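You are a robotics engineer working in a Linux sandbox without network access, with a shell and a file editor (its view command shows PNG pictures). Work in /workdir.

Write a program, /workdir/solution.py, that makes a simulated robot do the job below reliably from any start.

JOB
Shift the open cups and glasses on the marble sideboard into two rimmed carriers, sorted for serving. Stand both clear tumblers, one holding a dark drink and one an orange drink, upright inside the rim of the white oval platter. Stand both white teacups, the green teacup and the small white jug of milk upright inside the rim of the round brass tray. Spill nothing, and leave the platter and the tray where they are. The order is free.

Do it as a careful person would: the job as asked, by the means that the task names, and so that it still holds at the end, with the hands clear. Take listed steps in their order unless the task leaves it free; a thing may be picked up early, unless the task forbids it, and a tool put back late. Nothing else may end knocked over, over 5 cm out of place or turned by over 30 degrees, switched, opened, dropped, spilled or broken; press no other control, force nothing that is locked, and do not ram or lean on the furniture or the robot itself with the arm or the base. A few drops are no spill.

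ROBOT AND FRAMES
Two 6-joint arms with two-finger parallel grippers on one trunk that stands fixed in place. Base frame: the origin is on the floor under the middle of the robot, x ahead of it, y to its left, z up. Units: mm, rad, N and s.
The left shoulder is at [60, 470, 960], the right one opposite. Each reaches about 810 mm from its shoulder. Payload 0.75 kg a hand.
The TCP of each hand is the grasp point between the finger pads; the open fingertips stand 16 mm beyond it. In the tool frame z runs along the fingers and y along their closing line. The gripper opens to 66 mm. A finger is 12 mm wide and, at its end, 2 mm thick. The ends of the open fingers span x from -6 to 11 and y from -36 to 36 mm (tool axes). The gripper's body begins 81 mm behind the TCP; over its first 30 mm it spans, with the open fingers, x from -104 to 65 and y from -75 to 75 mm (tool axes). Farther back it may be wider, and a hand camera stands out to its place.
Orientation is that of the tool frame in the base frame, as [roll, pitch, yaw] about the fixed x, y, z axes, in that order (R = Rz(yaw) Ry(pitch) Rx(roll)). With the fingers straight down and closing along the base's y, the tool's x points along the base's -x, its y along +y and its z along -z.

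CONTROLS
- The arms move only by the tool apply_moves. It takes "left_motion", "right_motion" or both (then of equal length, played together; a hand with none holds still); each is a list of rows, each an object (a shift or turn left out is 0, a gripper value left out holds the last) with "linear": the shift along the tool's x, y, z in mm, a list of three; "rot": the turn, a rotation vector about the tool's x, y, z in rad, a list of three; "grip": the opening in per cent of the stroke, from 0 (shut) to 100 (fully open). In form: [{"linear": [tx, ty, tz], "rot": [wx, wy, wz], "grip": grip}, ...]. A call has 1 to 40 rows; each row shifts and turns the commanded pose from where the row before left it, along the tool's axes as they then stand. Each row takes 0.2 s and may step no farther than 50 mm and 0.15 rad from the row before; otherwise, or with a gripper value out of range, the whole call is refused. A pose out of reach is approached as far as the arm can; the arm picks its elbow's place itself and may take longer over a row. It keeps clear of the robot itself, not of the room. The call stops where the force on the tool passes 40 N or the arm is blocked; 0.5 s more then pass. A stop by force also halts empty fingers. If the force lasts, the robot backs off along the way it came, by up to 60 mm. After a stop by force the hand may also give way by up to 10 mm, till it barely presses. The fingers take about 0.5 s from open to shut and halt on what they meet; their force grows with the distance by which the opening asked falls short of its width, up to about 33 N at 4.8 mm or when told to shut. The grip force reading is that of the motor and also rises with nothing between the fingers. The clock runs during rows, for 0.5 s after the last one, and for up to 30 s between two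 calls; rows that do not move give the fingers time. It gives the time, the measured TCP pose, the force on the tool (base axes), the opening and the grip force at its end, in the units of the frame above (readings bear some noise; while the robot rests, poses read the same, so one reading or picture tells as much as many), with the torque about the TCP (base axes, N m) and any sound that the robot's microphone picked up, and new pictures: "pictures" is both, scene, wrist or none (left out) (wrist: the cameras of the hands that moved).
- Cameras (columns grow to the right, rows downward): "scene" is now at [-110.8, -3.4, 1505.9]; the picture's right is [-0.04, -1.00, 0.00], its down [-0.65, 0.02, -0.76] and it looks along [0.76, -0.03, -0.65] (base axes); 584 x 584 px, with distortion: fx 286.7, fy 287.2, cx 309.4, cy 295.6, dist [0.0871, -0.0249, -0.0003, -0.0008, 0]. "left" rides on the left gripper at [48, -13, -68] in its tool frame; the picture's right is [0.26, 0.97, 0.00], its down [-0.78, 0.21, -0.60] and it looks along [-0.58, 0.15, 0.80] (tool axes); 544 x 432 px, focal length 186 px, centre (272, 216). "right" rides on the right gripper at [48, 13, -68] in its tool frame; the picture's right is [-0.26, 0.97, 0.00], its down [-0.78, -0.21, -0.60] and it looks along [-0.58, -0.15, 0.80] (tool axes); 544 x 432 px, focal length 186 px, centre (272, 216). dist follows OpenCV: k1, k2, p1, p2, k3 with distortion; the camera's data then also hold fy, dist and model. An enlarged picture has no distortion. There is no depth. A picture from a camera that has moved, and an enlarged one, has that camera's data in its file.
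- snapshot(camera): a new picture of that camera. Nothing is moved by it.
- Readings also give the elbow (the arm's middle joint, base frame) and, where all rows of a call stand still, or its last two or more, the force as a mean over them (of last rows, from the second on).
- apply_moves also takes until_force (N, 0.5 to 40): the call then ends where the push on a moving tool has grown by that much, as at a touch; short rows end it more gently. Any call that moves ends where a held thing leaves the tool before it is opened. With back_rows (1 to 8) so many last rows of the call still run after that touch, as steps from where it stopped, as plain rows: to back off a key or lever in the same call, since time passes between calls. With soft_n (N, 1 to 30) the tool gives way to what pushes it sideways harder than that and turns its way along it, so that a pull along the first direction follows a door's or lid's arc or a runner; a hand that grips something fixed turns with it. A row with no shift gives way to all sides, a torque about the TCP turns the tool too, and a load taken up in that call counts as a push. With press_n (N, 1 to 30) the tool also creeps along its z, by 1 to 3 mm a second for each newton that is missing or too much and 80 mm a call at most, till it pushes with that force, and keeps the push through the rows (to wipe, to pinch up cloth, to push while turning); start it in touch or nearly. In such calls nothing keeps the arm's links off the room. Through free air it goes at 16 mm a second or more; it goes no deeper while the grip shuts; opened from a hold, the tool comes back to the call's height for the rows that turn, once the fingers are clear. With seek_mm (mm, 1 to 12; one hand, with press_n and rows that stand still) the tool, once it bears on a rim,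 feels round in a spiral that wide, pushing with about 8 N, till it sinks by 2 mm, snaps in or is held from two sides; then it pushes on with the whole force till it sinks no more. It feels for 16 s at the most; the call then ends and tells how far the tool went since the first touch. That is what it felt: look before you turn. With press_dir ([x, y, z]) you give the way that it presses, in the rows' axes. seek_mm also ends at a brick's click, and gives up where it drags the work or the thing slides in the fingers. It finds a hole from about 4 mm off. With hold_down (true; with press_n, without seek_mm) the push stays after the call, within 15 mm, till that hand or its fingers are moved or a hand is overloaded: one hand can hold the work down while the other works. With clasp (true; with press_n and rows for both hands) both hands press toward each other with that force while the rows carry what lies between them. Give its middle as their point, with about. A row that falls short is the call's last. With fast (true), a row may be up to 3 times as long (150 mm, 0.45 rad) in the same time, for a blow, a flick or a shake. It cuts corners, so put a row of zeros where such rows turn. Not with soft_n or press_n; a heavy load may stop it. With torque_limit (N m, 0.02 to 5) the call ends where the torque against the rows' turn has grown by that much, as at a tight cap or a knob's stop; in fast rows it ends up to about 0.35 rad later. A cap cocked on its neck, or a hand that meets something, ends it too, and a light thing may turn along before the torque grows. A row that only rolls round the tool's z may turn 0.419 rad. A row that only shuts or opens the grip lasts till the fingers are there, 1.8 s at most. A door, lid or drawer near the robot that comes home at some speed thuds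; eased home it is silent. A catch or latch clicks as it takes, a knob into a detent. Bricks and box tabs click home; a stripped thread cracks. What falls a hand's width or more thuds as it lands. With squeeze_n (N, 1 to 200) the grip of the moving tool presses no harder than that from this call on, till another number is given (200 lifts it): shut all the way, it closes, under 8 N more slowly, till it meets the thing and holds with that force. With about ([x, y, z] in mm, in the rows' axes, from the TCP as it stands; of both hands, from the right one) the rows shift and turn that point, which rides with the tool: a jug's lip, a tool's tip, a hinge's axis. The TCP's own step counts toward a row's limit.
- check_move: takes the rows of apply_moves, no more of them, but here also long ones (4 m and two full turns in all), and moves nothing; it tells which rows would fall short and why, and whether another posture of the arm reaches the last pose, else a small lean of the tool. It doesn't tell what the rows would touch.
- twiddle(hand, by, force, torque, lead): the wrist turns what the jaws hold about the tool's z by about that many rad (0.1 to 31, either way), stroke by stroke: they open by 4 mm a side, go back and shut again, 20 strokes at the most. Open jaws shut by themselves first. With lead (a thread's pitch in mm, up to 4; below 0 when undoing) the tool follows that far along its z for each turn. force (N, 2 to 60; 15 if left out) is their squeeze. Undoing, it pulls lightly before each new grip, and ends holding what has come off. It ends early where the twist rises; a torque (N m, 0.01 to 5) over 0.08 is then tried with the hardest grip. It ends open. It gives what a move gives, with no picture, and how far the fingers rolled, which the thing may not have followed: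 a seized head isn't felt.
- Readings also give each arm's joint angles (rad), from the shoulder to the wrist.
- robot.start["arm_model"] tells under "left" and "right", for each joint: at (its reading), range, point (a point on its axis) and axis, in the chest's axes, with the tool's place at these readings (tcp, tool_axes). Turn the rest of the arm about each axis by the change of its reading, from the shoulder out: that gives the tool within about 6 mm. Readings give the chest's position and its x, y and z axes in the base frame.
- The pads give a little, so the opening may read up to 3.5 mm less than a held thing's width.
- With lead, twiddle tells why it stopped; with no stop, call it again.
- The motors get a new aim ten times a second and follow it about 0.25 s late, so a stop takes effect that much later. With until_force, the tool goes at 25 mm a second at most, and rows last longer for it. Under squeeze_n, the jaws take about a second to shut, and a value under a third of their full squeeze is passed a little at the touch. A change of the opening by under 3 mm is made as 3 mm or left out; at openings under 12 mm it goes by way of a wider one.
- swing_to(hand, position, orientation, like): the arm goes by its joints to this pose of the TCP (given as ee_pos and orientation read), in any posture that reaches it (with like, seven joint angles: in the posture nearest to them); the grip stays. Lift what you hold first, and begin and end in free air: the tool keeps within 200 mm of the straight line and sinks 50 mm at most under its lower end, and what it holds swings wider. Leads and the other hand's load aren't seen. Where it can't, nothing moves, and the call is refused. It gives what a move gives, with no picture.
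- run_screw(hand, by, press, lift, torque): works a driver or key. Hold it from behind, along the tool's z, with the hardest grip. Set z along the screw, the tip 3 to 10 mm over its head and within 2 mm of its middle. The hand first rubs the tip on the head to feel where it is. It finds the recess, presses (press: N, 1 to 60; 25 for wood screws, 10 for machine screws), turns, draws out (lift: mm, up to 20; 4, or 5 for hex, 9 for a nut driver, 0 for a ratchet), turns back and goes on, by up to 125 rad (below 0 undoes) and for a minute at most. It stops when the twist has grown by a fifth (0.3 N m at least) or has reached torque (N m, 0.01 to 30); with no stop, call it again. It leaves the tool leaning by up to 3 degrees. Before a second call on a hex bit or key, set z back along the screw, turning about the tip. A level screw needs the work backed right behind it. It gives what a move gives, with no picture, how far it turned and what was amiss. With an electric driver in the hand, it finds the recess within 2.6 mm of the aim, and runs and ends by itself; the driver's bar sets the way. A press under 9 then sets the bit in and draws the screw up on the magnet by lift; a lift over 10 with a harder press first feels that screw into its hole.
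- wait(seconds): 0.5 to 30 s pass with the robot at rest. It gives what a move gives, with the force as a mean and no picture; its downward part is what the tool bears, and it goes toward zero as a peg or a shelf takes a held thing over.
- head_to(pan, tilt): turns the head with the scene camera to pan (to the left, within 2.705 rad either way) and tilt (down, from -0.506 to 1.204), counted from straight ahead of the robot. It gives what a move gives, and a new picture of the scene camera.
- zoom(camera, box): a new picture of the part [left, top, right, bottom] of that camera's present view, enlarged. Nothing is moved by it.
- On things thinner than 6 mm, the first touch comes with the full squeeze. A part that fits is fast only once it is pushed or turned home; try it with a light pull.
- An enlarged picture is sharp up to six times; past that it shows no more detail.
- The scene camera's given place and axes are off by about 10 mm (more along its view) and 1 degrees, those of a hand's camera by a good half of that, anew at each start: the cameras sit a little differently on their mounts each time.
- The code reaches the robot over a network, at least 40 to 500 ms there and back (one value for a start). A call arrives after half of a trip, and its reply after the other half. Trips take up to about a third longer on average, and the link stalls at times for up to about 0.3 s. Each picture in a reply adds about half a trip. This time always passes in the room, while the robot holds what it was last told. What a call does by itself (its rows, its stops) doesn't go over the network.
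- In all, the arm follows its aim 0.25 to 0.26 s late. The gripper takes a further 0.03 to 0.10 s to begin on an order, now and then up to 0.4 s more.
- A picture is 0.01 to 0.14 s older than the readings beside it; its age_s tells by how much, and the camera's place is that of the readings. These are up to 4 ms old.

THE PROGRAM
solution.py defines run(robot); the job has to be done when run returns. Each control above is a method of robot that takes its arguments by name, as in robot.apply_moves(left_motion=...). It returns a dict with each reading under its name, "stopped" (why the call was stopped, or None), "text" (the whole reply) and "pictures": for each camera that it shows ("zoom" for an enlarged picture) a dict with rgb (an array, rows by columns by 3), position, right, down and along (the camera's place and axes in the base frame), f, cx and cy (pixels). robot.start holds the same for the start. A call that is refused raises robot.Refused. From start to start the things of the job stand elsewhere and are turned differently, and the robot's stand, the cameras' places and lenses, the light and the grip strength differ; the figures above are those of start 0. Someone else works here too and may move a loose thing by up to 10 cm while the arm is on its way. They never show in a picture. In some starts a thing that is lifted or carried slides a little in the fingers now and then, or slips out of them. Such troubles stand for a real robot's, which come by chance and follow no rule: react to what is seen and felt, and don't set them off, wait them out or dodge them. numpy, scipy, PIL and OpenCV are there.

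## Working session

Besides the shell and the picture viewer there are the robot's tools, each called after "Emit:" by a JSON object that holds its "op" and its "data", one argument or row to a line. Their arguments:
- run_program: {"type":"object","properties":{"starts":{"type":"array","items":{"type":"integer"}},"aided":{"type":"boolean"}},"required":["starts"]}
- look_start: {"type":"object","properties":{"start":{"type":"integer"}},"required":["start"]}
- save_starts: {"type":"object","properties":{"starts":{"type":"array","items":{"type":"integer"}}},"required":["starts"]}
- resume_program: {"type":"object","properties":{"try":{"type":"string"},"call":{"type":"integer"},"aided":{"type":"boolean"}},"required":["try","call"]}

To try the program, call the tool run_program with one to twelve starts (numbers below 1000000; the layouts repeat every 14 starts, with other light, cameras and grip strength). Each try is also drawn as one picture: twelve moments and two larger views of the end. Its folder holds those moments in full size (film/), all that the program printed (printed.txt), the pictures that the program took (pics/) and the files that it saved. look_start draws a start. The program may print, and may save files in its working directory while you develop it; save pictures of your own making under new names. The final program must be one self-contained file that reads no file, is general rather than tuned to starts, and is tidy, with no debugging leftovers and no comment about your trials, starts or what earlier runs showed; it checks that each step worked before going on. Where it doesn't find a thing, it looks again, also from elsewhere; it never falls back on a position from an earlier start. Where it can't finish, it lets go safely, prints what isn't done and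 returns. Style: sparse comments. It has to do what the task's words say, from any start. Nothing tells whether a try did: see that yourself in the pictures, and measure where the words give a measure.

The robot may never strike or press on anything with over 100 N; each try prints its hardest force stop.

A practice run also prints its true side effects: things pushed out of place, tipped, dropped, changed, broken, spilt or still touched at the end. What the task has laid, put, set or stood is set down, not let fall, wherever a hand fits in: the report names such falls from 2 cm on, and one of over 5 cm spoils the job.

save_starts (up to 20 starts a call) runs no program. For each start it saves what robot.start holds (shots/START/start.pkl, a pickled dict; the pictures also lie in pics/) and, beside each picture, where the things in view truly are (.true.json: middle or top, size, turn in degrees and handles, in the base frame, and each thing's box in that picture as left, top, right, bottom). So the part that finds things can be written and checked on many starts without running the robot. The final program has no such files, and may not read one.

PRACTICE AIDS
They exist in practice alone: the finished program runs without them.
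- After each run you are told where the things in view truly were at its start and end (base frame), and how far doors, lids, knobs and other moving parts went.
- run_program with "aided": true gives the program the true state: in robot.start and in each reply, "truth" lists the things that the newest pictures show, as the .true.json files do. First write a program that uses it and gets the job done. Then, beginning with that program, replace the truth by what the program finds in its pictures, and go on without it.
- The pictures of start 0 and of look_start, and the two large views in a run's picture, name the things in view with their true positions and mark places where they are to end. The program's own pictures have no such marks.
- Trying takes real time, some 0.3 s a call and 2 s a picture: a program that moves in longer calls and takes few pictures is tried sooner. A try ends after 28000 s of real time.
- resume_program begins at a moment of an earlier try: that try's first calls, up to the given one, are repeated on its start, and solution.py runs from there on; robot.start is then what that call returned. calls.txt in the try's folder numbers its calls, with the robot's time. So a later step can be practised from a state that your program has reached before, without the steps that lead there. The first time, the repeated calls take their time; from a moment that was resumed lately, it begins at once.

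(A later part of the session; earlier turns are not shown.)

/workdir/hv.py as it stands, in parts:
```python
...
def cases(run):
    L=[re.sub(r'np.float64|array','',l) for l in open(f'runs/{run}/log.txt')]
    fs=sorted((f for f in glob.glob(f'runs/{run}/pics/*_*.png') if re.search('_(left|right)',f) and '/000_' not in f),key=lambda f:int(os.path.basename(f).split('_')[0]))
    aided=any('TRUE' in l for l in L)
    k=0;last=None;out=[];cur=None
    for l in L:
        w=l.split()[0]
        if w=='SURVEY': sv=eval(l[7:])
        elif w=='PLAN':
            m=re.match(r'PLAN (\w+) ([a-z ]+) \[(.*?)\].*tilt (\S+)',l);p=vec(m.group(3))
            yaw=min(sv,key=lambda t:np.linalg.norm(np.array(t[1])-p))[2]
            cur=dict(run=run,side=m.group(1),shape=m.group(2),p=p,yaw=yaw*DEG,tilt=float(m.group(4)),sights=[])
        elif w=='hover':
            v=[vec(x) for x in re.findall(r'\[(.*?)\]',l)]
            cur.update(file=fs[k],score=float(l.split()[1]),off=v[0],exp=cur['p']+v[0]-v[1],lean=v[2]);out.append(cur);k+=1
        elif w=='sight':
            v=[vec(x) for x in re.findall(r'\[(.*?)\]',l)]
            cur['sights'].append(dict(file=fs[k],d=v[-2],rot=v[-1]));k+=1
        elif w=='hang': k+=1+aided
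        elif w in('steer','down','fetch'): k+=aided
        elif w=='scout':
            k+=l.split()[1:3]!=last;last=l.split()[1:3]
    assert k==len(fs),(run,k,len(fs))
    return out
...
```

```bash
cd /workdir && f(){ sed 's/ q \[.*F \[/ F [/; s/np.float64//g; s/array//; s/TRUE/T/' | cut -c1-${1:-165}; }; echo == 74; awk '/PLAN right tumbler/{n++} n==1' runs/022_start74/log.txt | grep -v 'SURVEY\|check' | grep -B40 -m1 'left the tool' | grep -v 'follow right 0.00' | f; echo == 84; awk '/PLAN left teacup \[515/{n++} n==1' runs/022_start84/log.txt | grep -v 'follow\|check' | sed '/SURVEY/q' | f
```

```text
== 74
== 84
PLAN left teacup [515.6 344.6 930. ] -> [420.9  77.  948. ] cost 22.58 tilt 47.29 phi 169.05 top 39.00
hover 0.75 off [ 17.6 -19.9   5.3] vs expected [12.2  1.1  5. ] lean [ 0.2 -2.  -1.7]
sight 0.78 [-1.3 -0.6 -1.4] [ 0.6  0.5 -1.1]
sight 0.86 [-0.9 -0.7 -1.1] [-0.2  1.   1.8]
miss [ 0.4 -1.5  2.2]
shut 5.20 32.80
hang 0.91 foot [-0.8 -1.7 -0.6] rot [-1.3  0.1 -5.9] open 5.20 depth 16.15 twist 1.64 ('T', ([529.2, 328. , 945. ]), 1)
hang 0.90 foot [ 0.2  0.  -0.2] rot [-0.   0.1  0.1] open 5.20 depth 15.98 twist 1.69 ('T', ([515.5, 313. , 969. ]), 1)
steer 0.34 seen 0.24 expected [501.7 329.  968.5] err [17.3 -9.4 -0. ] lean [ 0.   0.1 -0. ] for [501.6 330.6 969. ]
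hang 0.88 foot [-0.1 -0.3 -0.1] rot [-0.   0.1 -0. ] open 5.20 depth 15.93 twist 1.77 ('T', ([516.7, 271.2, 972. ]), 2)
steer 0.45 seen 0.24 expected [502.  287.7 971.4] err [ 5.8  1.3 -0. ] lean [0.  0.1 0. ] for [501.6 288.6 969. ]
hang 0.86 foot [  0.2 -11.2  -0.2] rot [-10.5  -0.   -2.1] open 3.80 depth 16.50 twist 9.99 ('T', ([440.3,  51.3, 956. ]), 12)
steer 0.47 seen 0.67 expected [422.9  66.4 949.6] err [19.9  5.1  0. ] lean [-0.1  0.   0. ] for [420.9  77.  948. ]
hang 0.87 foot [-0.  0.  0.] rot [ 0.  -0.1  0. ] open 3.80 depth 16.48 twist 9.98 ('T', ([441.3,  51.3, 956. ]), 12)
down [422.5  65.8 933.1] -3.00 [2.2, -1.2, 5.9]
down [423.   64.9 932.2] -1.10 [2.1, -2.2, 6.7]
down [423.1  64.2 931.7] -0.70 [4.0, -2.2, 9.0]
SURVEY [('brass tray', [513.0, 107.0, 930.0], 0, 1.0), ('platter', [537.0, -192.0, 930.0], 1, 1.0), ('wide urn', [634.0, 434.0, 930.0], 0, 1.0), ('tall urn', [768.0,
```

```bash
cd /workdir && f(){ sed 's/ q \[.*F \[/ F [/; s/np.float64//g; s/array//; s/TRUE/T/' | cut -c1-${1:-165}; }; echo == 74; grep -v 'SURVEY\|check' runs/022_start74/log.txt | grep -B30 -A3 -m1 'left the tool' | grep -v 'follow right 0.00' | f; echo == 87;  grep -v 'SURVEY\|check' runs/022_start87/log.txt | grep -B26 -m1 'slid in' | f
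```

```text
== 74
down [490.2  81.3 929.8] -0.70 [11.0, 15.1, 5.5]
down [490.7  82.4 929.6] -0.30 [10.4, 13.4, 6.2]
down [490.9  82.9 929.7] 0.00 [7.5, 10.5, 6.7]
PLAN right tumbler [ 547.2 -337.3  930. ] -> [ 478.6 -122.8  951. ] cost 41.09 tilt 26.16 phi -116.77 top 39.00
hover 0.88 off [10.9 11.4  0.9] vs expected [20.9 -3.5 -4.3] lean [-1.5 -1.4 -0. ]
sight 0.81 [-1.6 -1.  -0.6] [-0.9  0.7  0. ]
sight 0.74 [1.  0.7 0.8] [-0.5 -0.1  0. ]
miss [-0.8  1.3 -0.5]
shut 5.40 32.80
follow right 0.36 miss [ 0.3  1.8 -5.2] F [-1.9, -0.2, -11.8] 604.60
follow right 0.36 miss [ 0.6 -0.6 -3.1] F [9.4, 4.1, -7.1] 606.00
follow right 0.36 miss [ 0.5  0.  -1.6] F [4.7, 1.2, -9.2] 607.30
hang 0.77 foot [-2.1 -0.8  1.1] rot [ 1.2 -0.6 -0. ] open 5.40 depth 31.28 twist 0.86 ('T', ([ 554., -327.,  945.]), 1)
follow right 0.36 miss [-0.3  1.5  1.6] F [14.8, 6.7, 0.9] 610.70
hang 0.77 foot [  8.1  -4.6 -12. ] rot [-3.3 -3.  -0.3] open 3.80 depth 20.28 twist 4.41 ('T', ([ 504., -297.,  934.]), 6)
steer 0.73 seen 0.38 expected [ 499.6 -311.8  934.9] err [-13.1   6.9   0. ] lean [-0.2 -0.3  0. ] for [ 491.2 -309.3  945. ]
follow right 0.36 miss [-0.2  0.5 -0.9] F [-15.9, -6.4, -10.2] 618.60
follow right 0.36 miss [ 1.  -0.1 -3.1] F [-3.4, -0.5, -12.3] 620.40
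hang 0.78 foot [ 0.8  0.4 -0.6] rot [ 0.5 -0.5  0. ] open 3.80 depth 19.33 twist 4.52 ('T', ([ 514., -303.,  967.]), 1)
steer 0.67 seen 0.36 expected [ 492.3 -309.1  965.2] err [16.6 -8.4  0. ] lean [ 0.1  0.5 -0. ] for [ 491.2 -309.3  969. ]
follow right 0.36 miss [-0.  -1.  -1.7] F [17.7, 7.9, 0.4] 624.10
follow right 0.36 miss [-0.9 -0.8  2.5] F [-12.9, -8.2, -12.0] 625.90
hang 0.27 foot [ 17.6 -15.   -9.1] rot [-10.3 -12.8   0.4] open 3.50 depth 11.47 twist 20.79 ('T', ([ 490., -268.,  930.]), 0)
TROUBLE the tumbler has slid in the fingers
TROUBLE the right arm was stopped: stopped in row 1 (right hand): the held thing left the tool; the commanded pose is now the measured one
follow right 0.36 miss [1.8 1.6 4.6] F [0.6, 1.0, 6.8] 633.00
PLAN right tumbler [ 484.4 -281.4  930. ] -> [ 479.5 -122.7  951. ] cost 43.32 tilt 26.16 phi -76.77 top 39.00
== 87
down [607.8 109.7 936. ] -1.90 [6.5, -3.3, 5.9]
down [609.  108.6 936.1] -0.20 [-5.8, 4.0, 1.4]
down [609.1 108.2 936. ] -0.10 [9.2, -4.8, 10.1]
follow left 0.00 miss [-0.2  0.4 -4.8] F [-3.9, 2.3, -8.1] 191.50
follow left 0.00 miss [ 0.  -1.4  0.6] F [22.3, -13.4, 6.3] 193.30
follow left 0.00 miss [-0.9 -1.1 -1.6] F [4.9, 5.2, 8.9] 201.70
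PLAN left teacup [526.8 373.7 930. ] -> [544.8 225.6 948. ] cost 19.91 tilt 47.29 phi 80.95 top 39.00
follow left 0.00 miss [-1.8 -1.4 -2.1] F [-14.8, 8.2, -3.5] 236.20
hover 0.82 off [ 3.1  5.1 -4.5] vs expected [-1.3 -0.7 -8.7] lean [-0.6 -0.6  0.4]
follow left 0.00 miss [-0.6 -1.1  0. ] F [15.0, -10.0, 2.0] 248.50
sight 0.77 [-0.7  0.4  1.1] [-1.2 -0.5 -0.1]
follow left 0.00 miss [-0.8 -0.4  0.5] F [2.0, -2.8, 6.9] 251.20
sight 0.82 [-1.6  0.3  0. ] [-0.2  0.4 -0.1]
miss [-0.5  0.6  0.8]
shut 6.50 22.90
follow left 0.21 miss [ 1.7 -0.6 -1.8] F [1.3, 0.6, -4.7] 254.70
hang 0.88 foot [-1.8 -0.6 -7.5] rot [-0.6  2.2 -0.1] open 5.00 depth 11.46 twist 2.81 ('T', ([530.8, 377. , 936. ]), 3)
follow left 0.21 miss [ 0.5  0.  -1.9] F [16.4, -9.5, -2.3] 259.80
hang 0.85 foot [ 0.3 -0.3 -0. ] rot [-0.5 -0.4  0. ] open 5.00 depth 11.04 twist 2.49 ('T', ([516.6, 350.4, 943. ]), 0)
steer 0.02 seen 0.00 expected [513.3 344.7 943.2] err [ 18.5 -21.1   0. ] lean [0. 0. 0.] for [512.8 345.7 945. ]
follow left 0.21 miss [-1.5 -2.7 -3.1] F [2.3, -0.3, -9.7] 263.80
hang 0.93 foot [-0.1 -0.2  0.2] rot [ 0.1  0.  -0. ] open 5.00 depth 11.25 twist 2.52 ('T', ([513.9, 348.4, 965. ]), 1)
steer 0.06 seen 0.09 expected [510.7 342.  966. ] err [ -9.7 -16.5   0. ] lean [-0.1 -0.   0. ] for [512.8 345.7 969. ]
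follow left 0.21 miss [-0.6 -1.8  0.2] F [3.2, -3.4, -7.9] 266.00
follow left 0.21 miss [-1.3  0.  -0.6] F [13.0, -8.8, -1.6] 268.00
hang 0.89 foot [ 0.2 -0.2 -0.1] rot [-0.4 -0.1  0. ] open 5.00 depth 10.80 twist 2.35 ('T', ([514.3, 310.9, 967. ]), 1)
TROUBLE the teacup has slid in the fingers
```

```bash
cd /workdir && cat > /tmp/t.py <<'EOF'
import glob,re,numpy as np
np.set_printoptions(precision=1,suppress=True,linewidth=200)
num=lambda s:[float(x) for x in re.findall(r'-?\d+\.?\d*',s)]
C=[]
for f in sorted(glob.glob('runs/02[02]_start*/log.txt')+glob.glob('runs/017_start*/log.txt')):
    c=None
    for l in open(f):
        if l.startswith('PLAN'):
            c=dict(f=f[5:-8],name=l.split()[2],tilt=float(l.split('tilt')[1].split()[0]),h=[],shut=None,tr='');C.append(c)
        elif l.startswith('shut'): c['shut']=num(l)
        elif l.startswith('hang'): c['h'].append(num(l.split("('TRUE")[0]))
        elif l.startswith('TROUBLE') and c: c['tr']+=l[8:40]
C=[c for c in C if c['h']]
print(len(C))
F=np.array([c['shut'][1] for c in C]);print('force',np.percentile(F,[0,1,2,5,10,50,100]))
for c in C:
    if c['shut'][1]<30: print(c['f'],c['name'],c['shut'],c['h'][0])
lipr=dict(tumbler=(38.7,33),teacup=(41.9,26),milk=(28.9,25))
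for n in lipr:
    L=[];D=[];O=[]
    for c in C:
        if c['name']!=n: continue
        r,m=lipr[n];t=c['tilt']
        plan=np.clip(.38*r/np.tan(np.radians(t)),18,m)
        h=np.array(c['h']);L.append(plan-h[0,8]);D.append(h[0,8]-h[:,8].min());O.append(c['shut'][0]-h[:,7].min())
    print(n,len(L),'plan-first',np.percentile(L,[0,10,50,90,95,98,100]),'\n  later loss',np.sort(D)[-14:],'\n  opening',np.sort(O)[-14:])
print('steps')
for c in C:
    h=np.array(c['h'])
    for k,r in enumerate(h):
        if np.linalg.norm(r[1:4])>7.5 or r[3]<-5: print(c['f'],c['name'],'%.0f'%c['tilt'],k,len(h),r,c['shut'][0],c['tr'])
EOF
python3 - < /tmp/t.py
```

```text
225
force [19.5 19.9 20.3 21.7 23.3 32.8 33.9]
017_start52 tumbler [5.3, 24.3] [0.69, -2.8, 0.3, 1.0, 0.5, -0.8, 0.0, 5.4, 23.56, 0.26]
017_start52 teacup [5.2, 23.3] [0.75, 0.8, -0.9, -0.0, -0.7, -2.5, 1.6, 5.1, 18.09, 2.16]
017_start52 teacup [6.4, 24.5] [0.93, -0.8, -0.7, 1.4, 1.2, -2.6, -0.0, 6.3, 18.64, 3.65]
017_start52 teacup [4.6, 23.7] [0.83, -1.2, 0.8, 0.2, -1.1, -1.7, -0.1, 4.5, 17.95, 2.76]
017_start52 tumbler [4.5, 24.7] [0.72, -0.8, 1.5, 0.3, 1.1, -1.2, 0.0, 4.5, 20.98, 1.95]
017_start52 milk [5.9, 23.9] [0.79, -4.1, -3.1, -1.7, -2.7, 1.6, 0.1, 5.8, 18.03, 2.91]
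017_start59 tumbler [5.1, 25.8] [0.69, 5.9, 1.8, 0.9, 1.9, -4.1, -0.0, 4.2, 23.87, 4.57]
017_start59 teacup [5.1, 26.2] [0.78, 0.3, -0.2, 0.3, 2.2, -1.5, 0.1, 5.1, 19.71, 2.53]
017_start59 teacup [4.8, 26.2] [0.76, 2.2, -2.3, -2.1, -0.6, -2.0, 1.2, 4.5, 19.35, 2.52]
017_start59 teacup [6.0, 25.6] [0.78, -1.5, 0.1, -1.7, 3.1, 0.5, 0.0, 5.7, 16.75, 2.97]
017_start59 tumbler [5.7, 26.7] [0.71, -0.2, 0.0, -0.3, -0.5, -1.3, 0.0, 5.7, 29.84, 1.09]
017_start59 milk [5.4, 26.0] [0.72, 5.4, -5.5, 1.7, -3.7, -2.7, -2.9, 5.4, 22.8, 4.28]
017_start60 teacup [3.6, 27.5] [0.86, -0.8, 0.4, 0.5, -0.0, -2.1, -4.5, 3.6, 25.6, 2.38]
017_start60 tumbler [5.9, 28.3] [0.7, -0.5, -1.3, 1.3, -0.6, -0.6, 0.0, 5.9, 23.09, 1.43]
017_start60 teacup [4.6, 27.7] [0.8, -1.1, 0.8, 0.5, 3.6, -1.3, -0.1, 4.0, 18.03, 3.6]
017_start60 teacup [7.3, 28.0] [0.83, -3.8, -2.6, -1.3, -3.9, -1.7, 0.1, 5.9, 18.13, 5.4]
017_start60 tumbler [5.6, 27.8] [0.69, -1.5, -1.9, 1.1, -0.8, -0.7, -0.0, 5.6, 32.05, 0.76]
017_start60 milk [5.6, 27.7] [0.76, -0.6, 6.9, -2.2, 3.4, -0.8, 2.9, 5.6, 17.79, 3.46]
017_start63 teacup [4.5, 21.0] [0.8, -1.9, -2.5, -1.0, -1.2, 0.3, -0.9, 4.5, 26.44, 0.99]
017_start63 tumbler [5.6, 21.4] [0.67, -2.2, -1.3, -1.0, 0.7, 1.0, 0.0, 5.6, 28.03, 1.61]
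017_start63 teacup [5.0, 20.8] [0.8, 1.6, 0.7, 1.5, -1.3, -4.0, -0.1, 4.8, 19.61, 4.6]
017_start63 teacup [5.3, 20.5] [0.84, -3.2, 2.1, -0.9, 1.9, -0.3, 0.0, 4.8, 17.47, 1.7]
017_start63 tumbler [4.8, 21.1] [0.72, 6.4, 0.9, -0.0, -0.5, -2.3, -0.0, 4.8, 22.26, 2.59]
017_start63 milk [5.6, 21.7] [0.85, 0.6, -0.7, -0.2, -0.4, -0.4, 0.0, 5.6, 22.21, 0.67]
020_start64 teacup [3.6, 28.5] [0.69, -0.8, -1.2, 1.4, 2.1, -1.6, 0.3, 3.6, 22.96, 2.39]
020_start64 tumbler [6.7, 28.9] [0.66, -2.0, 0.9, 0.9, 1.5, 0.2, -0.0, 6.5, 19.32, 1.3]
020_start64 teacup [5.0, 29.2] [0.81, -1.8, -1.8, -0.2, 1.6, 0.9, 0.0, 5.0, 17.71, 1.51]
020_start64 teacup [7.2, 28.6] [0.8, -2.9, -3.9, -3.0, -5.7, 1.7, 3.2, 6.7, 18.82, 6.94]
020_start64 tumbler [5.5, 29.3] [0.67, 6.8, 4.1, 1.8, 4.2, -4.6, -0.9, 4.3, 31.79, 5.16]
020_start64 milk [5.3, 29.2] [0.86, 0.0, -2.1, 1.4, -1.0, -0.1, 0.7, 5.3, 25.09, 1.4]
020_start70 tumbler [5.1, 21.9] [0.69, 1.5, -1.1, 1.2, -0.3, -1.3, -0.0, 5.1, 24.51, 1.96]
020_start70 teacup [3.8, 22.5] [0.73, 2.6, -0.0, 2.4, -0.4, -4.0, 0.6, 3.8, 19.21, 4.17]
020_start70 teacup [5.4, 22.1] [0.8, -0.9, -1.9, -0.6, -4.2, -1.7, 1.3, 5.1, 21.58, 5.43]
020_start70 teacup [6.5, 22.2] [0.8, 1.0, -0.5, 2.4, 0.5, -3.2, -0.1, 6.5, 17.86, 2.34]
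020_start70 tumbler [5.1, 22.5] [0.71, -0.7, 1.0, -0.1, 1.0, -0.2, -0.0, 5.1, 32.02, 1.0]
020_start70 milk [5.9, 22.5] [0.79, -5.8, 6.9, -2.5, 4.5, 3.0, 0.9, 5.7, 17.3, 4.16]
020_start75 tumbler [6.3, 26.3] [0.72, 0.5, -2.2, -0.4, 0.9, 0.2, -0.0, 6.3, 23.69, 0.76]
020_start75 teacup [4.1, 26.2] [0.59, 0.6, 1.2, 3.2, 1.5, -4.8, 1.7, 3.9, 18.86, 4.49]
020_start75 teacup [6.4, 25.4] [0.81, -2.7, 1.7, -1.6, 2.9, -0.3, 0.0, 6.3, 18.56, 2.32]
020_start75 teacup [3.6, 25.6] [0.9, -0.5, -2.6, 1.5, 2.3, -1.0, 0.1, 3.6, 17.96, 1.93]
020_start75 tumbler [6.0, 26.2] [0.62, 0.2, 1.0, -0.5, 0.9, -0.3, 0.0, 6.0, 29.52, 0.81]
020_start75 milk [5.5, 26.1] [0.75, -0.2, 0.5, 1.0, 0.1, -1.2, -0.5, 5.5, 22.43, 1.83]
022_start36 teacup [5.0, 20.0] [0.74, 2.4, -0.7, 1.0, 2.6, -3.5, 5.5, 5.0, 23.19, 4.29]
022_start36 tumbler [6.6, 19.5] [0.76, -0.7, -1.3, -0.0, -0.1, -0.9, 0.0, 6.6, 18.67, 0.76]
022_start36 teacup [5.9, 20.3] [0.9, -2.3, -0.3, -1.2, 3.1, 1.3, 0.1, 5.6, 19.14, 2.76]
022_start36 teacup [7.3, 19.9] [0.91, -0.5, -3.9, -1.9, -5.2, -2.5, -1.8, 6.9, 18.89, 6.72]
022_start36 tumbler [5.0, 19.8] [0.66, 3.1, 0.6, 1.6, 0.6, -2.0, -0.0, 4.3, 32.1, 1.67]
022_start36 milk [5.6, 20.3] [0.92, 2.1, -4.9, 2.6, -3.0, -1.5, -0.4, 5.6, 24.0, 3.1]
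022_start80 teacup [4.9, 28.7] [0.64, -2.4, -2.6, -1.6, -0.7, -1.2, 0.3, 4.7, 17.88, 1.7]
022_start80 tumbler [5.6, 29.1] [0.7, -2.4, -1.4, -0.1, -0.6, -0.3, 0.0, 5.6, 23.04, 0.18]
022_start80 teacup [3.4, 29.5] [0.77, -0.1, -1.0, 1.3, 1.3, -2.4, 3.9, 3.4, 16.3, 2.56]
022_start80 teacup [6.3, 29.2] [0.83, 0.2, -1.7, 2.3, 1.7, -4.0, 0.0, 6.3, 19.72, 3.56]
022_start80 teacup [5.8, 29.3] [0.86, 0.7, 2.3, 2.0, -1.1, -3.9, -0.2, 5.8, 17.9, 4.31]
022_start80 tumbler [5.9, 29.4] [0.83, -2.2, 1.0, 0.7, -0.0, -0.6, 0.0, 5.9, 23.93, 0.43]
022_start80 milk [5.9, 28.8] [0.74, -4.9, -4.0, -1.3, -2.3, 1.5, -0.6, 5.8, 18.06, 2.4]
022_start87 tumbler [5.5, 23.1] [0.74, -1.6, 1.0, 1.3, 2.2, -0.4, 0.0, 5.5, 24.11, 2.52]
022_start87 teacup [4.8, 23.5] [0.82, -4.5, 0.1, -2.6, -2.5, 2.3, -4.5, 4.6, 18.19, 3.55]
022_start87 teacup [6.5, 22.9] [0.88, -1.8, -0.6, -7.5, -0.6, 2.2, -0.1, 5.0, 11.46, 2.81]
022_start87 teacup [5.5, 23.3] [0.72, -0.4, -4.4, -0.9, -2.5, -2.2, 0.1, 5.2, 25.33, 2.71]
022_start87 teacup [5.7, 23.5] [0.94, 3.5, -1.7, -0.9, 0.0, -2.0, 0.0, 5.7, 20.19, 1.62]
022_start87 tumbler [4.6, 23.0] [0.75, -1.3, 1.3, 1.5, 3.0, -0.4, -0.0, 4.6, 31.08, 2.01]
022_start87 milk [6.3, 23.0] [0.67, 7.5, -2.7, 5.0, -2.1, -4.2, 0.1, 5.5, 24.36, 4.84]
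tumbler 75 plan-first [-3.8 -2.1 -0.7  1.3  2.   4.7 15.7] 
  later loss [ 2.2  2.2  2.2  2.3  2.5  2.6  2.8  7.6  8.1 12.9 13.2 13.8 13.8 19.8] 
  opening [1.2 1.3 1.4 1.4 1.5 1.6 1.6 1.6 1.8 1.8 1.9 2.1 2.1 2.8]
teacup 113 plan-first [-4.3 -1.4  0.   1.7  2.8  4.2  6.5] 
  later loss [ 1.4  1.5  1.6  1.7  1.9  2.1  2.7  4.3  5.5  7.3  8.6 10.3 11.7 15.1] 
  opening [1.2 1.3 1.4 1.4 1.4 1.5 1.8 1.9 2.1 2.2 2.2 2.6 3.2 3.7]
milk 37 plan-first [-3.6 -2.4 -0.4  0.5  0.8  4.2 12.2] 
  later loss [0.8 0.9 0.9 1.  1.  1.  1.  1.1 1.2 1.3 1.5 1.6 1.7 3.8] 
  opening [0.4 0.5 0.6 0.6 0.7 0.7 0.8 0.8 1.1 1.1 1.1 1.2 1.4 1.6]
steps
017_start53 teacup 47 1 2 [  0.8   9.1   6.3 -10.2   6.7  -4.7  -0.6   3.8   6.4   3.9] 6.0 the teacup has slid in the finge
017_start53 tumbler 26 0 4 [ 0.8  7.2  3.9  4.4  5.1 -4.3 -0.   4.2 30.5  6.4] 5.0 
017_start55 tumbler 26 0 4 [ 0.6 -1.9 -1.5 -8.2 -1.3  2.  -0.   4.7 23.7  2. ] 5.5 
017_start55 milk 26 3 5 [ 0.8  7.4  1.2 -2.8  1.2 -4.4  1.   4.3 21.2  7.7] 5.1 
017_start58 teacup 33 0 5 [ 0.6 -8.7  1.1  3.6  0.7  3.  -0.4  4.8 28.4  3.2] 4.8 
017_start58 teacup 33 2 5 [ 0.8  8.8  3.8 -7.2  5.1 -4.8 -1.5  4.4 16.8  7.2] 4.8 
017_start58 teacup 47 1 2 [  0.9  -1.1  -3.2 -14.7  -1.1   5.8  -1.2   2.4   3.6   4. ] 5.6 the teacup has slid in the finge
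017_start58 tumbler 33 1 4 [ 0.7 13.9 -3.4 -7.4 -3.2 -7.4  0.1  3.6 17.6  6.4] 5.2 
017_start58 milk 26 0 5 [ 0.8  5.7 -7.3  4.8 -4.9 -2.5  0.6  5.6 26.1  5.2] 5.6 
017_start59 milk 26 0 5 [ 0.7  5.4 -5.5  1.7 -3.7 -2.7 -2.9  5.4 22.8  4.3] 5.4 
017_start59 milk 26 1 5 [ 0.6  6.8  4.5 -1.4  3.9 -1.8  0.7  4.8 22.9  3.2] 5.4 
017_start60 tumbler 33 1 3 [ 0.6  6.7  6.3 -7.8  3.3 -2.1 -0.   4.3 15.8  3.1] 5.9 the tumbler has slid in the fing
017_start60 tumbler 33 2 3 [ 0.7  9.8  0.5 -4.1 -0.3 -1.4 -0.   4.3 10.2  3.9] 5.9 the tumbler has slid in the fing
017_start61 tumbler 26 0 3 [ 0.7  8.   3.4  1.9  3.7 -2.2 -0.   3.6 29.5  4.3] 4.0 
017_start62 tumbler 33 0 4 [ 0.7  5.9  4.8  1.9  4.6 -3.8 -0.   3.7 21.2  6. ] 4.8 
017_start62 tumbler 33 2 4 [ 0.7  8.7 -1.9 -1.2 -1.3 -5.9  0.   3.3 20.8  9.4] 4.8 
017_start62 teacup 47 0 3 [ 0.8  2.7  3.  -5.9  1.5 -1.3 -0.   4.4 12.5  1.7] 5.5 
017_start62 tumbler 26 1 3 [ 0.8  8.6  2.4 -1.6  1.3 -4.6 -0.   4.8 28.5  4.5] 5.5 
020_start64 tumbler 26 0 4 [ 0.7  6.8  4.1  1.8  4.2 -4.6 -0.9  4.3 31.8  5.2] 5.5 
020_start67 teacup 40 1 2 [  0.9  15.7  -3.1   2.3  -2.9 -12.4   5.    3.1  16.6  14.8] 5.0 the teacup has slid in the finge
020_start67 tumbler 26 1 4 [ 0.7 15.1 -7.6 -9.5 -5.2 -7.5  0.1  3.9 19.9  9.4] 5.5 
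020_start70 teacup 40 1 5 [ 0.8 11.1  0.5  2.3  2.6 -7.5 -1.5  4.1 20.4 12. ] 5.4 
020_start70 milk 33 0 5 [ 0.8 -5.8  6.9 -2.5  4.5  3.   0.9  5.7 17.3  4.2] 5.9 
020_start71 milk 26 0 5 [ 0.6  8.7 -2.6 -0.1  0.9 -4.1  0.9  5.2 22.7  4.2] 5.2 
020_start73 tumbler 33 0 1 [  0.8   1.5   0.6 -15.    0.2   1.    0.    2.4   6.9   1.4] 5.2 the tumbler has slid in the fing
020_start73 tumbler 33 1 3 [  0.7  -4.8  -2.2 -11.3  -3.3   5.    0.2   3.5  11.8   5.9] 5.6 the tumbler has slid in the fing
020_start73 tumbler 26 1 4 [ 0.6 11.   3.9 -3.2  4.  -3.4 -0.   3.8 25.2  6.7] 5.9 
020_start73 milk 19 0 5 [ 0.7  5.6 -5.1  3.7 -3.4 -0.5  1.7  4.5 27.9  2.7] 4.5 
020_start74 milk 33 0 1 [  0.7   3.5   1.1 -12.2   1.7  -0.8  -2.7   4.3   5.8   2. ] 5.4 the milk jug has slid in the fin
022_start40 tumbler 26 4 6 [ 0.7  7.4  1.8 -0.5  0.4 -4.1 -0.4  4.9 29.2  3.8] 5.9 
022_start49 milk 26 1 7 [ 0.8 14.5  9.7 -0.7  6.4 -9.3  2.   4.3 22.1 11.5] 5.5 
022_start58 milk 26 0 7 [ 0.8  4.1 -7.1  2.9 -5.3 -0.9  1.1  5.6 23.5  4.8] 5.6 
022_start73 tumbler 33 3 5 [ 0.8  8.1  6.8  2.2  4.7 -3.6 -0.   3.8 22.9  7.2] 5.2 
022_start73 teacup 47 1 6 [ 0.7  5.3 12.6 -4.8  9.6 -0.9  0.5  4.5 18.  11.7] 6.3 
022_start73 teacup 40 1 8 [ 0.8  6.   7.7 -2.   4.8 -4.2 -5.1  4.2 16.7  8.9] 5.2 
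022_start74 teacup 40 1 2 [ 0.8 13.4  4.3 -1.7  4.3 -9.8  3.8  4.1 18.4 13.2] 5.1 the teacup has slid in the finge
022_start74 tumbler 26 1 4 [  0.8   8.1  -4.6 -12.   -3.3  -3.   -0.3   3.8  20.3   4.4] 5.4 the tumbler has slid in the fingthe right arm was stopped: stopp
022_start74 tumbler 26 3 4 [  0.3  17.6 -15.   -9.1 -10.3 -12.8   0.4   3.5  11.5  20.8] 5.4 the tumbler has slid in the fingthe right arm was stopped: stopp
022_start80 teacup 40 1 2 [  0.8  -2.1   1.4 -11.    3.    4.    3.5   2.3   7.6   3.1] 4.9 the teacup has slid in the finge
022_start80 teacup 40 3 4 [  0.7  -3.4   0.7 -10.9   3.3   5.3   2.5   2.3   7.7   3. ] 3.4 the teacup has slid in the finge
022_start81 teacup 47 3 6 [ 0.9 10.4  8.2  0.2  6.3 -6.3 -0.3  4.  18.3 11.4] 6.2 
022_start81 teacup 47 1 7 [ 0.8  9.5 -2.  -0.2 -1.6 -5.9  0.8  3.6 17.1  9.6] 5.4 
022_start84 teacup 47 3 5 [  0.9   0.2 -11.2  -0.2 -10.5  -0.   -2.1   3.8  16.5  10. ] 5.2 
022_start84 tumbler 26 1 6 [  0.8  10.9  -8.5 -13.9  -5.3  -6.2  -0.4   3.1  14.9   7.6] 4.9 
022_start84 milk 26 4 7 [ 0.8  7.8  2.8 -0.7  1.6 -4.6  4.8  4.  20.2 10.4] 5.4 
022_start85 tumbler 26 3 6 [ 0.7  7.4  1.5 -0.7 -0.5 -3.5 -0.   5.6 31.5  5.7] 5.6 
022_start85 milk 26 4 7 [  0.6  -3.3 -12.5  -0.8  -8.1   1.4   0.6   4.   23.1  11.9] 5.6 
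022_start87 tumbler 33 1 5 [ 0.7  6.7 -3.3 -2.8 -2.7 -3.8 -0.2  4.2 23.4  3.6] 5.5 
022_start87 teacup 47 0 4 [ 0.9 -1.8 -0.6 -7.5 -0.6  2.2 -0.1  5.  11.5  2.8] 6.5 the teacup has slid in the finge
022_start87 milk 26 0 7 [ 0.7  7.5 -2.7  5.  -2.1 -4.2  0.1  5.5 24.4  4.8] 6.3 
```

```bash
cd /workdir && cat build.sh && wc -l src/* && cat src/g_shift.py
```

```text
#!/bin/bash
S="src/a_head.py src/b_vision.py src/c_arm.py src/d_hand.py src/e_survey.py src/f_plan.py src/g_shift.py"
if [ "$1" = final ]; then cat $S | grep -v '#dbg$' > solution.py; else cat $S src/z_debug.py "$@" > solution.py; fi
python3 -m py_compile solution.py && wc -l solution.py
   64 src/a_head.py
  326 src/b_vision.py
  173 src/c_arm.py
  118 src/d_hand.py
  238 src/e_survey.py
  274 src/f_plan.py
  268 src/g_shift.py
   21 src/z_debug.py
 1482 total


# ---------------------------------------------------------------- shifting

def halts(places):
    """Where a route is broken for a look: at both ends of a climb, a short step after it, and every 200 mm."""
    length = np.r_[0, np.linalg.norm(np.diff(places, axis=0), axis=1).cumsum()]
    stops, stride = [0], 200
    for k, (climbed, will_climb) in enumerate(pairwise(climbs(places)), 1):
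        gone, left = length[k] - length[stops[-1]], length[-1] - length[k]
        if climbed and not will_climb:
            stops, stride = stops + [k], 30
        elif not climbed and left > 45 and gone > (20 if will_climb else stride):
            stops, stride = stops + [k], 200
    return stops + [len(places) - 1]


class Shift:
    """Carries out a plan. p, R is the vessel's pose as the arm reads it; h, H is its pose in the hand."""

    def __init__(self, plan, board):
        self.plan, self.board, self.camera = plan, board, board.cameras[plan.arm]
        self.arm, self.vessel, self.shape = plan.arm, plan.vessel, plan.vessel.shape
        self.p, self.R = self.vessel.p + self.arm.offset, self.vessel.R
        self.h = self.H = self.opening = self.score = None

    def station(self, k):
        R = self.R @ self.plan.G
        return stations(self.plan.depth, self.p + self.R @ self.plan.g, R)[k], R

    def holding(self):
        return bool(self.arm.load) and 1.0 < self.arm.opening < 14

    def foot(self):
        """Where the held vessel is on the head camera's map."""
        return self.arm.p + self.arm.R @ self.h - self.arm.offset

    def head_view(self, p, half):
        view = self.board.head.look(p, half)
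        middles, radii = self.arm.balls(self.arm.p, self.arm.R, self.arm.opening)
        view.block(middles - self.arm.offset, radii + 3)
        return view

    def check_places(self, things, route):
        """Make sure that those things which stand near the route are still where they were seen."""
        for thing in things:
            if np.linalg.norm(route - thing.p, axis=1).min() > thing.shape.span + 120:
                continue
            view = self.head_view(thing.p + 40 * UP, thing.shape.span + 60)
            if self.arm.load:
                view.block([self.foot() + self.shape.height / 2 * UP], [60])
            if view.trace(*placed_edges(view, thing.shape.edges, thing.p, thing.R))[2].mean() < 0.7:
                continue
            if thing.shape in WANTED:
                score, p, _ = best_fit(view, thing.shape, around(thing.p, thing.R), 5, DEG)
            else:
                fit = carrier_fit(view, thing.shape, thing.p, thing.R)
                p, score = fit.p, fit.score
            note('check', thing.shape.name, p - thing.p, score, self.arm.load)  #dbg
            if score < 0.3 or thing.apart(p) > 10:
                raise Trouble(f'the {thing.shape.name} is not seen where it was')

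    def approach(self):
        arm, vessel, board = self.arm, self.vessel, self.board
        arm.tour(way_in(arm, *self.station(2)), grip=STROKE)
        view = self.camera.look()
        score, p, R = search(view, self.shape, self.p, self.R, 42)
        note('hover', score, 'off', p - vessel.p, 'vs expected', p - self.p, 'lean', rotvec(R @ self.R.T) / DEG)  #dbg
        if score < 0.5:
            raise Trouble(f'the {self.shape.name} is not seen where it was')
        off = np.linalg.norm(p - self.p)
        if off > 34:
            arm.offset = arm.offset + 10 * unit(p - self.p)
            raise Trouble(f'the {self.shape.name} is {off:.0f} mm from where it was')
        vessel.vote(view, p, R)
        if abs(wrap(heading(vessel.R) - heading(self.R))) > 20 * DEG:
            raise Trouble(f'the handle of the {self.shape.name} points elsewhere')
        self.p, self.R, before, arm.offset = p, R, arm.offset, p - vessel.p
        try:
            self.check_places([*board.carriers.values(), *board.vessels], self.plan.places)
        except Trouble:
            arm.offset = before
            raise

    def sight(self, shift):
        self.score, p, R = best_fit(self.camera.look(), self.shape, around(self.p, self.R), shift, 2 * DEG)
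        note('sight', self.score, p - self.p, rotvec(R @ self.R.T) / DEG)  #dbg
        if self.score < 0.42:
            raise Trouble(f'the {self.shape.name} is not seen under the fingers')
        self.p, self.R = p, R

    def pinch(self):
        arm = self.arm
        arm.settle(*self.station(1), within=3, grip=NARROW)
        self.sight(6)
        for _ in range(3):
            arm.settle(*self.station(0), speed=8, within=1.5)
            self.sight(4)
            note('miss', (self.station(0)[0] - arm.p) @ arm.R)  #dbg
            if np.all(np.abs((self.station(0)[0] - arm.p) @ arm.R) < (4, 2.5, 3.5)):
                break
        self.h, self.H = (self.p - arm.p) @ arm.R, arm.R.T @ self.R
        arm.offset = self.p - self.vessel.p
        arm.grip(0)
        note('shut', arm.opening, arm.reply[arm.side + '_gripper_force'])  #dbg
        arm.load, self.opening = KILOS[self.shape], arm.opening
        if not self.holding():
            raise Trouble(f'the fingers did not shut on the wall of the {self.shape.name}')

    def hang(self):
        """See how the vessel hangs in the fingers now, and whether that is still a good hold."""
        arm, shape = self.arm, self.shape
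        if not self.holding():
            raise Trouble(f'the {shape.name} slipped out of the fingers')
        view, p, R = self.camera.look(), arm.p + arm.R @ self.h, arm.R @ self.H
        score, q, Q = best_fit(view, shape, around(p, R), 6, 6 * DEG)
        if score < 0.58 or abs(arm.opening - self.opening) > 0.8:
            score, q, Q = best_fit(view, shape, [(q, Q), *slides(arm, p, R)], 6, 6 * DEG)
        depth = shape.height - (arm.p + arm.R @ (2, 0, 16) - q) @ Q[:, 2]
        twist = np.arccos(np.clip(Q[:, 2] @ arm.R @ self.plan.G[2], -1, 1))
        note('hang', score, 'foot', q - p, 'rot', rotvec(Q @ R.T) / DEG, 'open', arm.opening, 'depth', depth, 'twist', twist / DEG, truth(self))  #dbg
        if score < min(0.45, 0.65 * self.score) or depth < 11 or twist > 13 * DEG or arm.opening < self.opening - 2.5:
            raise Trouble(f'the {shape.name} has slid in the fingers')
        self.h, self.H, self.opening = (q - arm.p) @ arm.R, arm.R.T @ Q, arm.opening

    def hand_poses(self, places, headings):
        R = about(2, headings - self.plan.headings[0]) @ self.R @ self.H.T
        return places + self.arm.offset - R @ self.h, R

    def hold_at(self, place, yaw):
        self.arm.settle(*self.hand_poses(place, yaw), speed=8, within=3)

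    def carry(self, places, headings):
        path = eased(np.c_[places, headings], [22, 22, 10, 0.08])
        self.arm.follow(*self.hand_poses(path[:, :3], path[:, 3]))

    def steer(self, place, yaw):
        """See with the head camera where the vessel truly hangs, and bring it to its place."""
        arm, p, R = self.arm, self.foot(), about(2, yaw)
        view = self.head_view(p + 40 * UP, 100)
        lip = self.shape.lip_z * UP
        rings = ring_places(view, (self.shape.lip_r,) * 2, (p + lip)[2], p - 20, p + 20, (1.0,), 3)
        fits = [fit_pose(view, self.shape.edges, ring - lip, R, [5, 5, 0.2, DEG, DEG, 0.05], (4, 3, 2, 1.5, 1), lip[2])
                for _, ring, _ in rings]
        score, q, Q = max((scored(view, self.shape, *fit) for fit in fits), key=lambda fit: fit[0])
        seen = view.trace(*placed_edges(view, self.shape.lip_edges, q, Q))[2].mean()
        note('steer', score, 'seen', seen, 'expected', p, 'err', q - p, 'lean', rotvec(Q @ R.T) / DEG, 'for', place)  #dbg
        if score > 0.5 and seen > 0.3:
            arm.offset = arm.offset - (q - p) * [1, 1, 0]
        if np.linalg.norm(self.hand_poses(place, yaw)[0] - arm.p) > 3:
            self.hold_at(place, yaw)

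    def set_down(self, free):
        """Lower the vessel through so much free air, then until the hand sinks no more, and let go."""
        arm, stalls = self.arm, 0
        goal = arm.p - free * UP
        for _ in range(3):
            if attempt(lambda: arm.move(goal, arm.R, speed=6, learn=False)):
                break
        while stalls < 3 and self.holding() and self.foot()[2] > TOP - 25:
            z = arm.p[2]
            stopped = not attempt(lambda: arm.nudge(-3.5 * UP))
            note('down', self.foot(), arm.p[2] - z, arm.reply[arm.side + '_force'])  #dbg
            if stopped:
                attempt(lambda: arm.move(np.r_[goal[:2], z - 2], arm.R, speed=6, learn=False))
            stalls = stalls + 1 if stopped or z - arm.p[2] < 1.2 else 0
            if stalls == 2 and arm.reply[arm.side + '_force'][2] > 8:
                break
        place = np.r_[self.foot()[:2], self.board.floor(self.foot())]
        self.vessel.put(place, heading(arm.R @ self.H) - heading(self.R))
        attempt(lambda: arm.nudge(5 * UP))
        if self.holding():
            arm.load = 0.0
            arm.grip(NARROW)

    def deliver(self, places, headings):
        others = [v for v in self.board.vessels if v is not self.vessel]
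        self.hang()
        for a, b in pairwise(halts(places)):
            if a and b - a > 3:
                self.check_places(others, places[a:b + 1])
            self.carry(places[a:b + 1], headings[a:b + 1])
            self.hang()
            self.steer(places[b], headings[b])
        self.hang()
        self.set_down(max(self.foot()[2] - self.board.floor(self.foot()) - 5, 2))

    def perform(self):
        places, headings = self.plan.places, self.plan.headings
        self.approach()
        self.pinch()
        self.hold_at(places[0], headings[0])
        if self.plan.fetch:
            note('fetch', self.arm.opening, truth(self))  #dbg
            self.carry(places, headings)
            note('fetch', self.arm.opening, truth(self))  #dbg
            self.set_down(2)
        else:
            self.deliver(places, headings)

    def abandon(self):
        """After trouble with the vessel still in hand: stand it on the nearest level spot of its route."""
        places, headings, board = self.plan.places, self.plan.headings, self.board
        level = [k for k, (p, yaw) in enumerate(zip(places, headings)) if board.bears(self.shape, p, yaw)] + [0]
        here = np.linalg.norm(places - self.foot(), axis=1).argmin()
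        there = min(level, key=lambda k: abs(k - here))
        if there != here:
            way = np.linspace(here, there, abs(there - here) + 1).round().astype(int)
            attempt(lambda: self.carry(np.r_[[self.foot()], places[way] + 10 * UP], headings[np.r_[here, way]]))
        self.set_down(max(self.foot()[2] - board.floor(self.foot()) - self.plan.depth, 2))

    def withdraw(self):
        arm = self.arm
        arm.load = 0.0
        if 1.0 < arm.opening < NARROW - 3:
            arm.grip(NARROW)
        if arm.p[2] < TOP + self.shape.height + 25:
            R, (_, above, back) = arm.R, stations(self.plan.depth, arm.p, arm.R)
            arm.move(above, R, 10)
            arm.move(back, R, 15)
        arm.tour([*way_in(arm, arm.p, arm.R)[-2::-1], arm.tucked(arm.sign * 60 * DEG)])


def attempt(step):
    """Run a step and tell whether it worked."""
    try:
        step()
        return True
    except Trouble as trouble:
        print(f'Trouble: {trouble}.')
        note('TROUBLE', trouble)  #dbg
        return False


def serve(arms, board):
    failed = []
    for arm in arms:
        arm.anchor()
        arm.park()
    for _ in range(ROUNDS):
        board.survey()
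        note('SURVEY', [(t.shape.name, t.p.round().tolist(), round(heading(t.R) / DEG), round(float(t.score), 2)) for t in board.things])  #dbg
        plan = next_plan(arms, board, failed)
        if plan is None:
            return
        note('PLAN', plan.arm.side, plan.vessel.shape.name, plan.vessel.p, '->', plan.places[-1], 'cost', plan.cost, 'tilt', -np.sign(plan.G[2, 0]) * np.arccos(-plan.G[2, 2]) / DEG, 'phi', bearing(plan.g) / DEG, 'top', plan.places[:, 2].max() - TOP)  #dbg
        shift, spot = Shift(plan, board), plan.vessel.p + plan.vessel.R @ plan.g
        if not attempt(shift.perform):
            failed.append(spot)
            if shift.holding():
                attempt(shift.abandon)
            elif plan.arm.load:
                print(f'The {plan.vessel.shape.name} is not in the hand; it may have dropped or spilt.')
        if not any(attempt(shift.withdraw) for _ in range(3)):
            raise Trouble(f'the {plan.arm.side} arm cannot be drawn back')
    board.survey()


def run(robot):
    arms = [Arm(robot, side) for side in ('left', 'right')]
    board = Sideboard(robot, {arm: HandCamera(arm) for arm in arms})
    attempt(lambda: serve(arms, board))
    waiting = [v.shape.name for v in board.vessels if not board.served(v)]
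    missing = [shape.name for shape in board.missing()]
    if waiting or missing:
        print(f'Not done. Not on its carrier: {waiting}. Not found: {missing}.')
    else:
        print('All six vessels stand on their carriers.')
```

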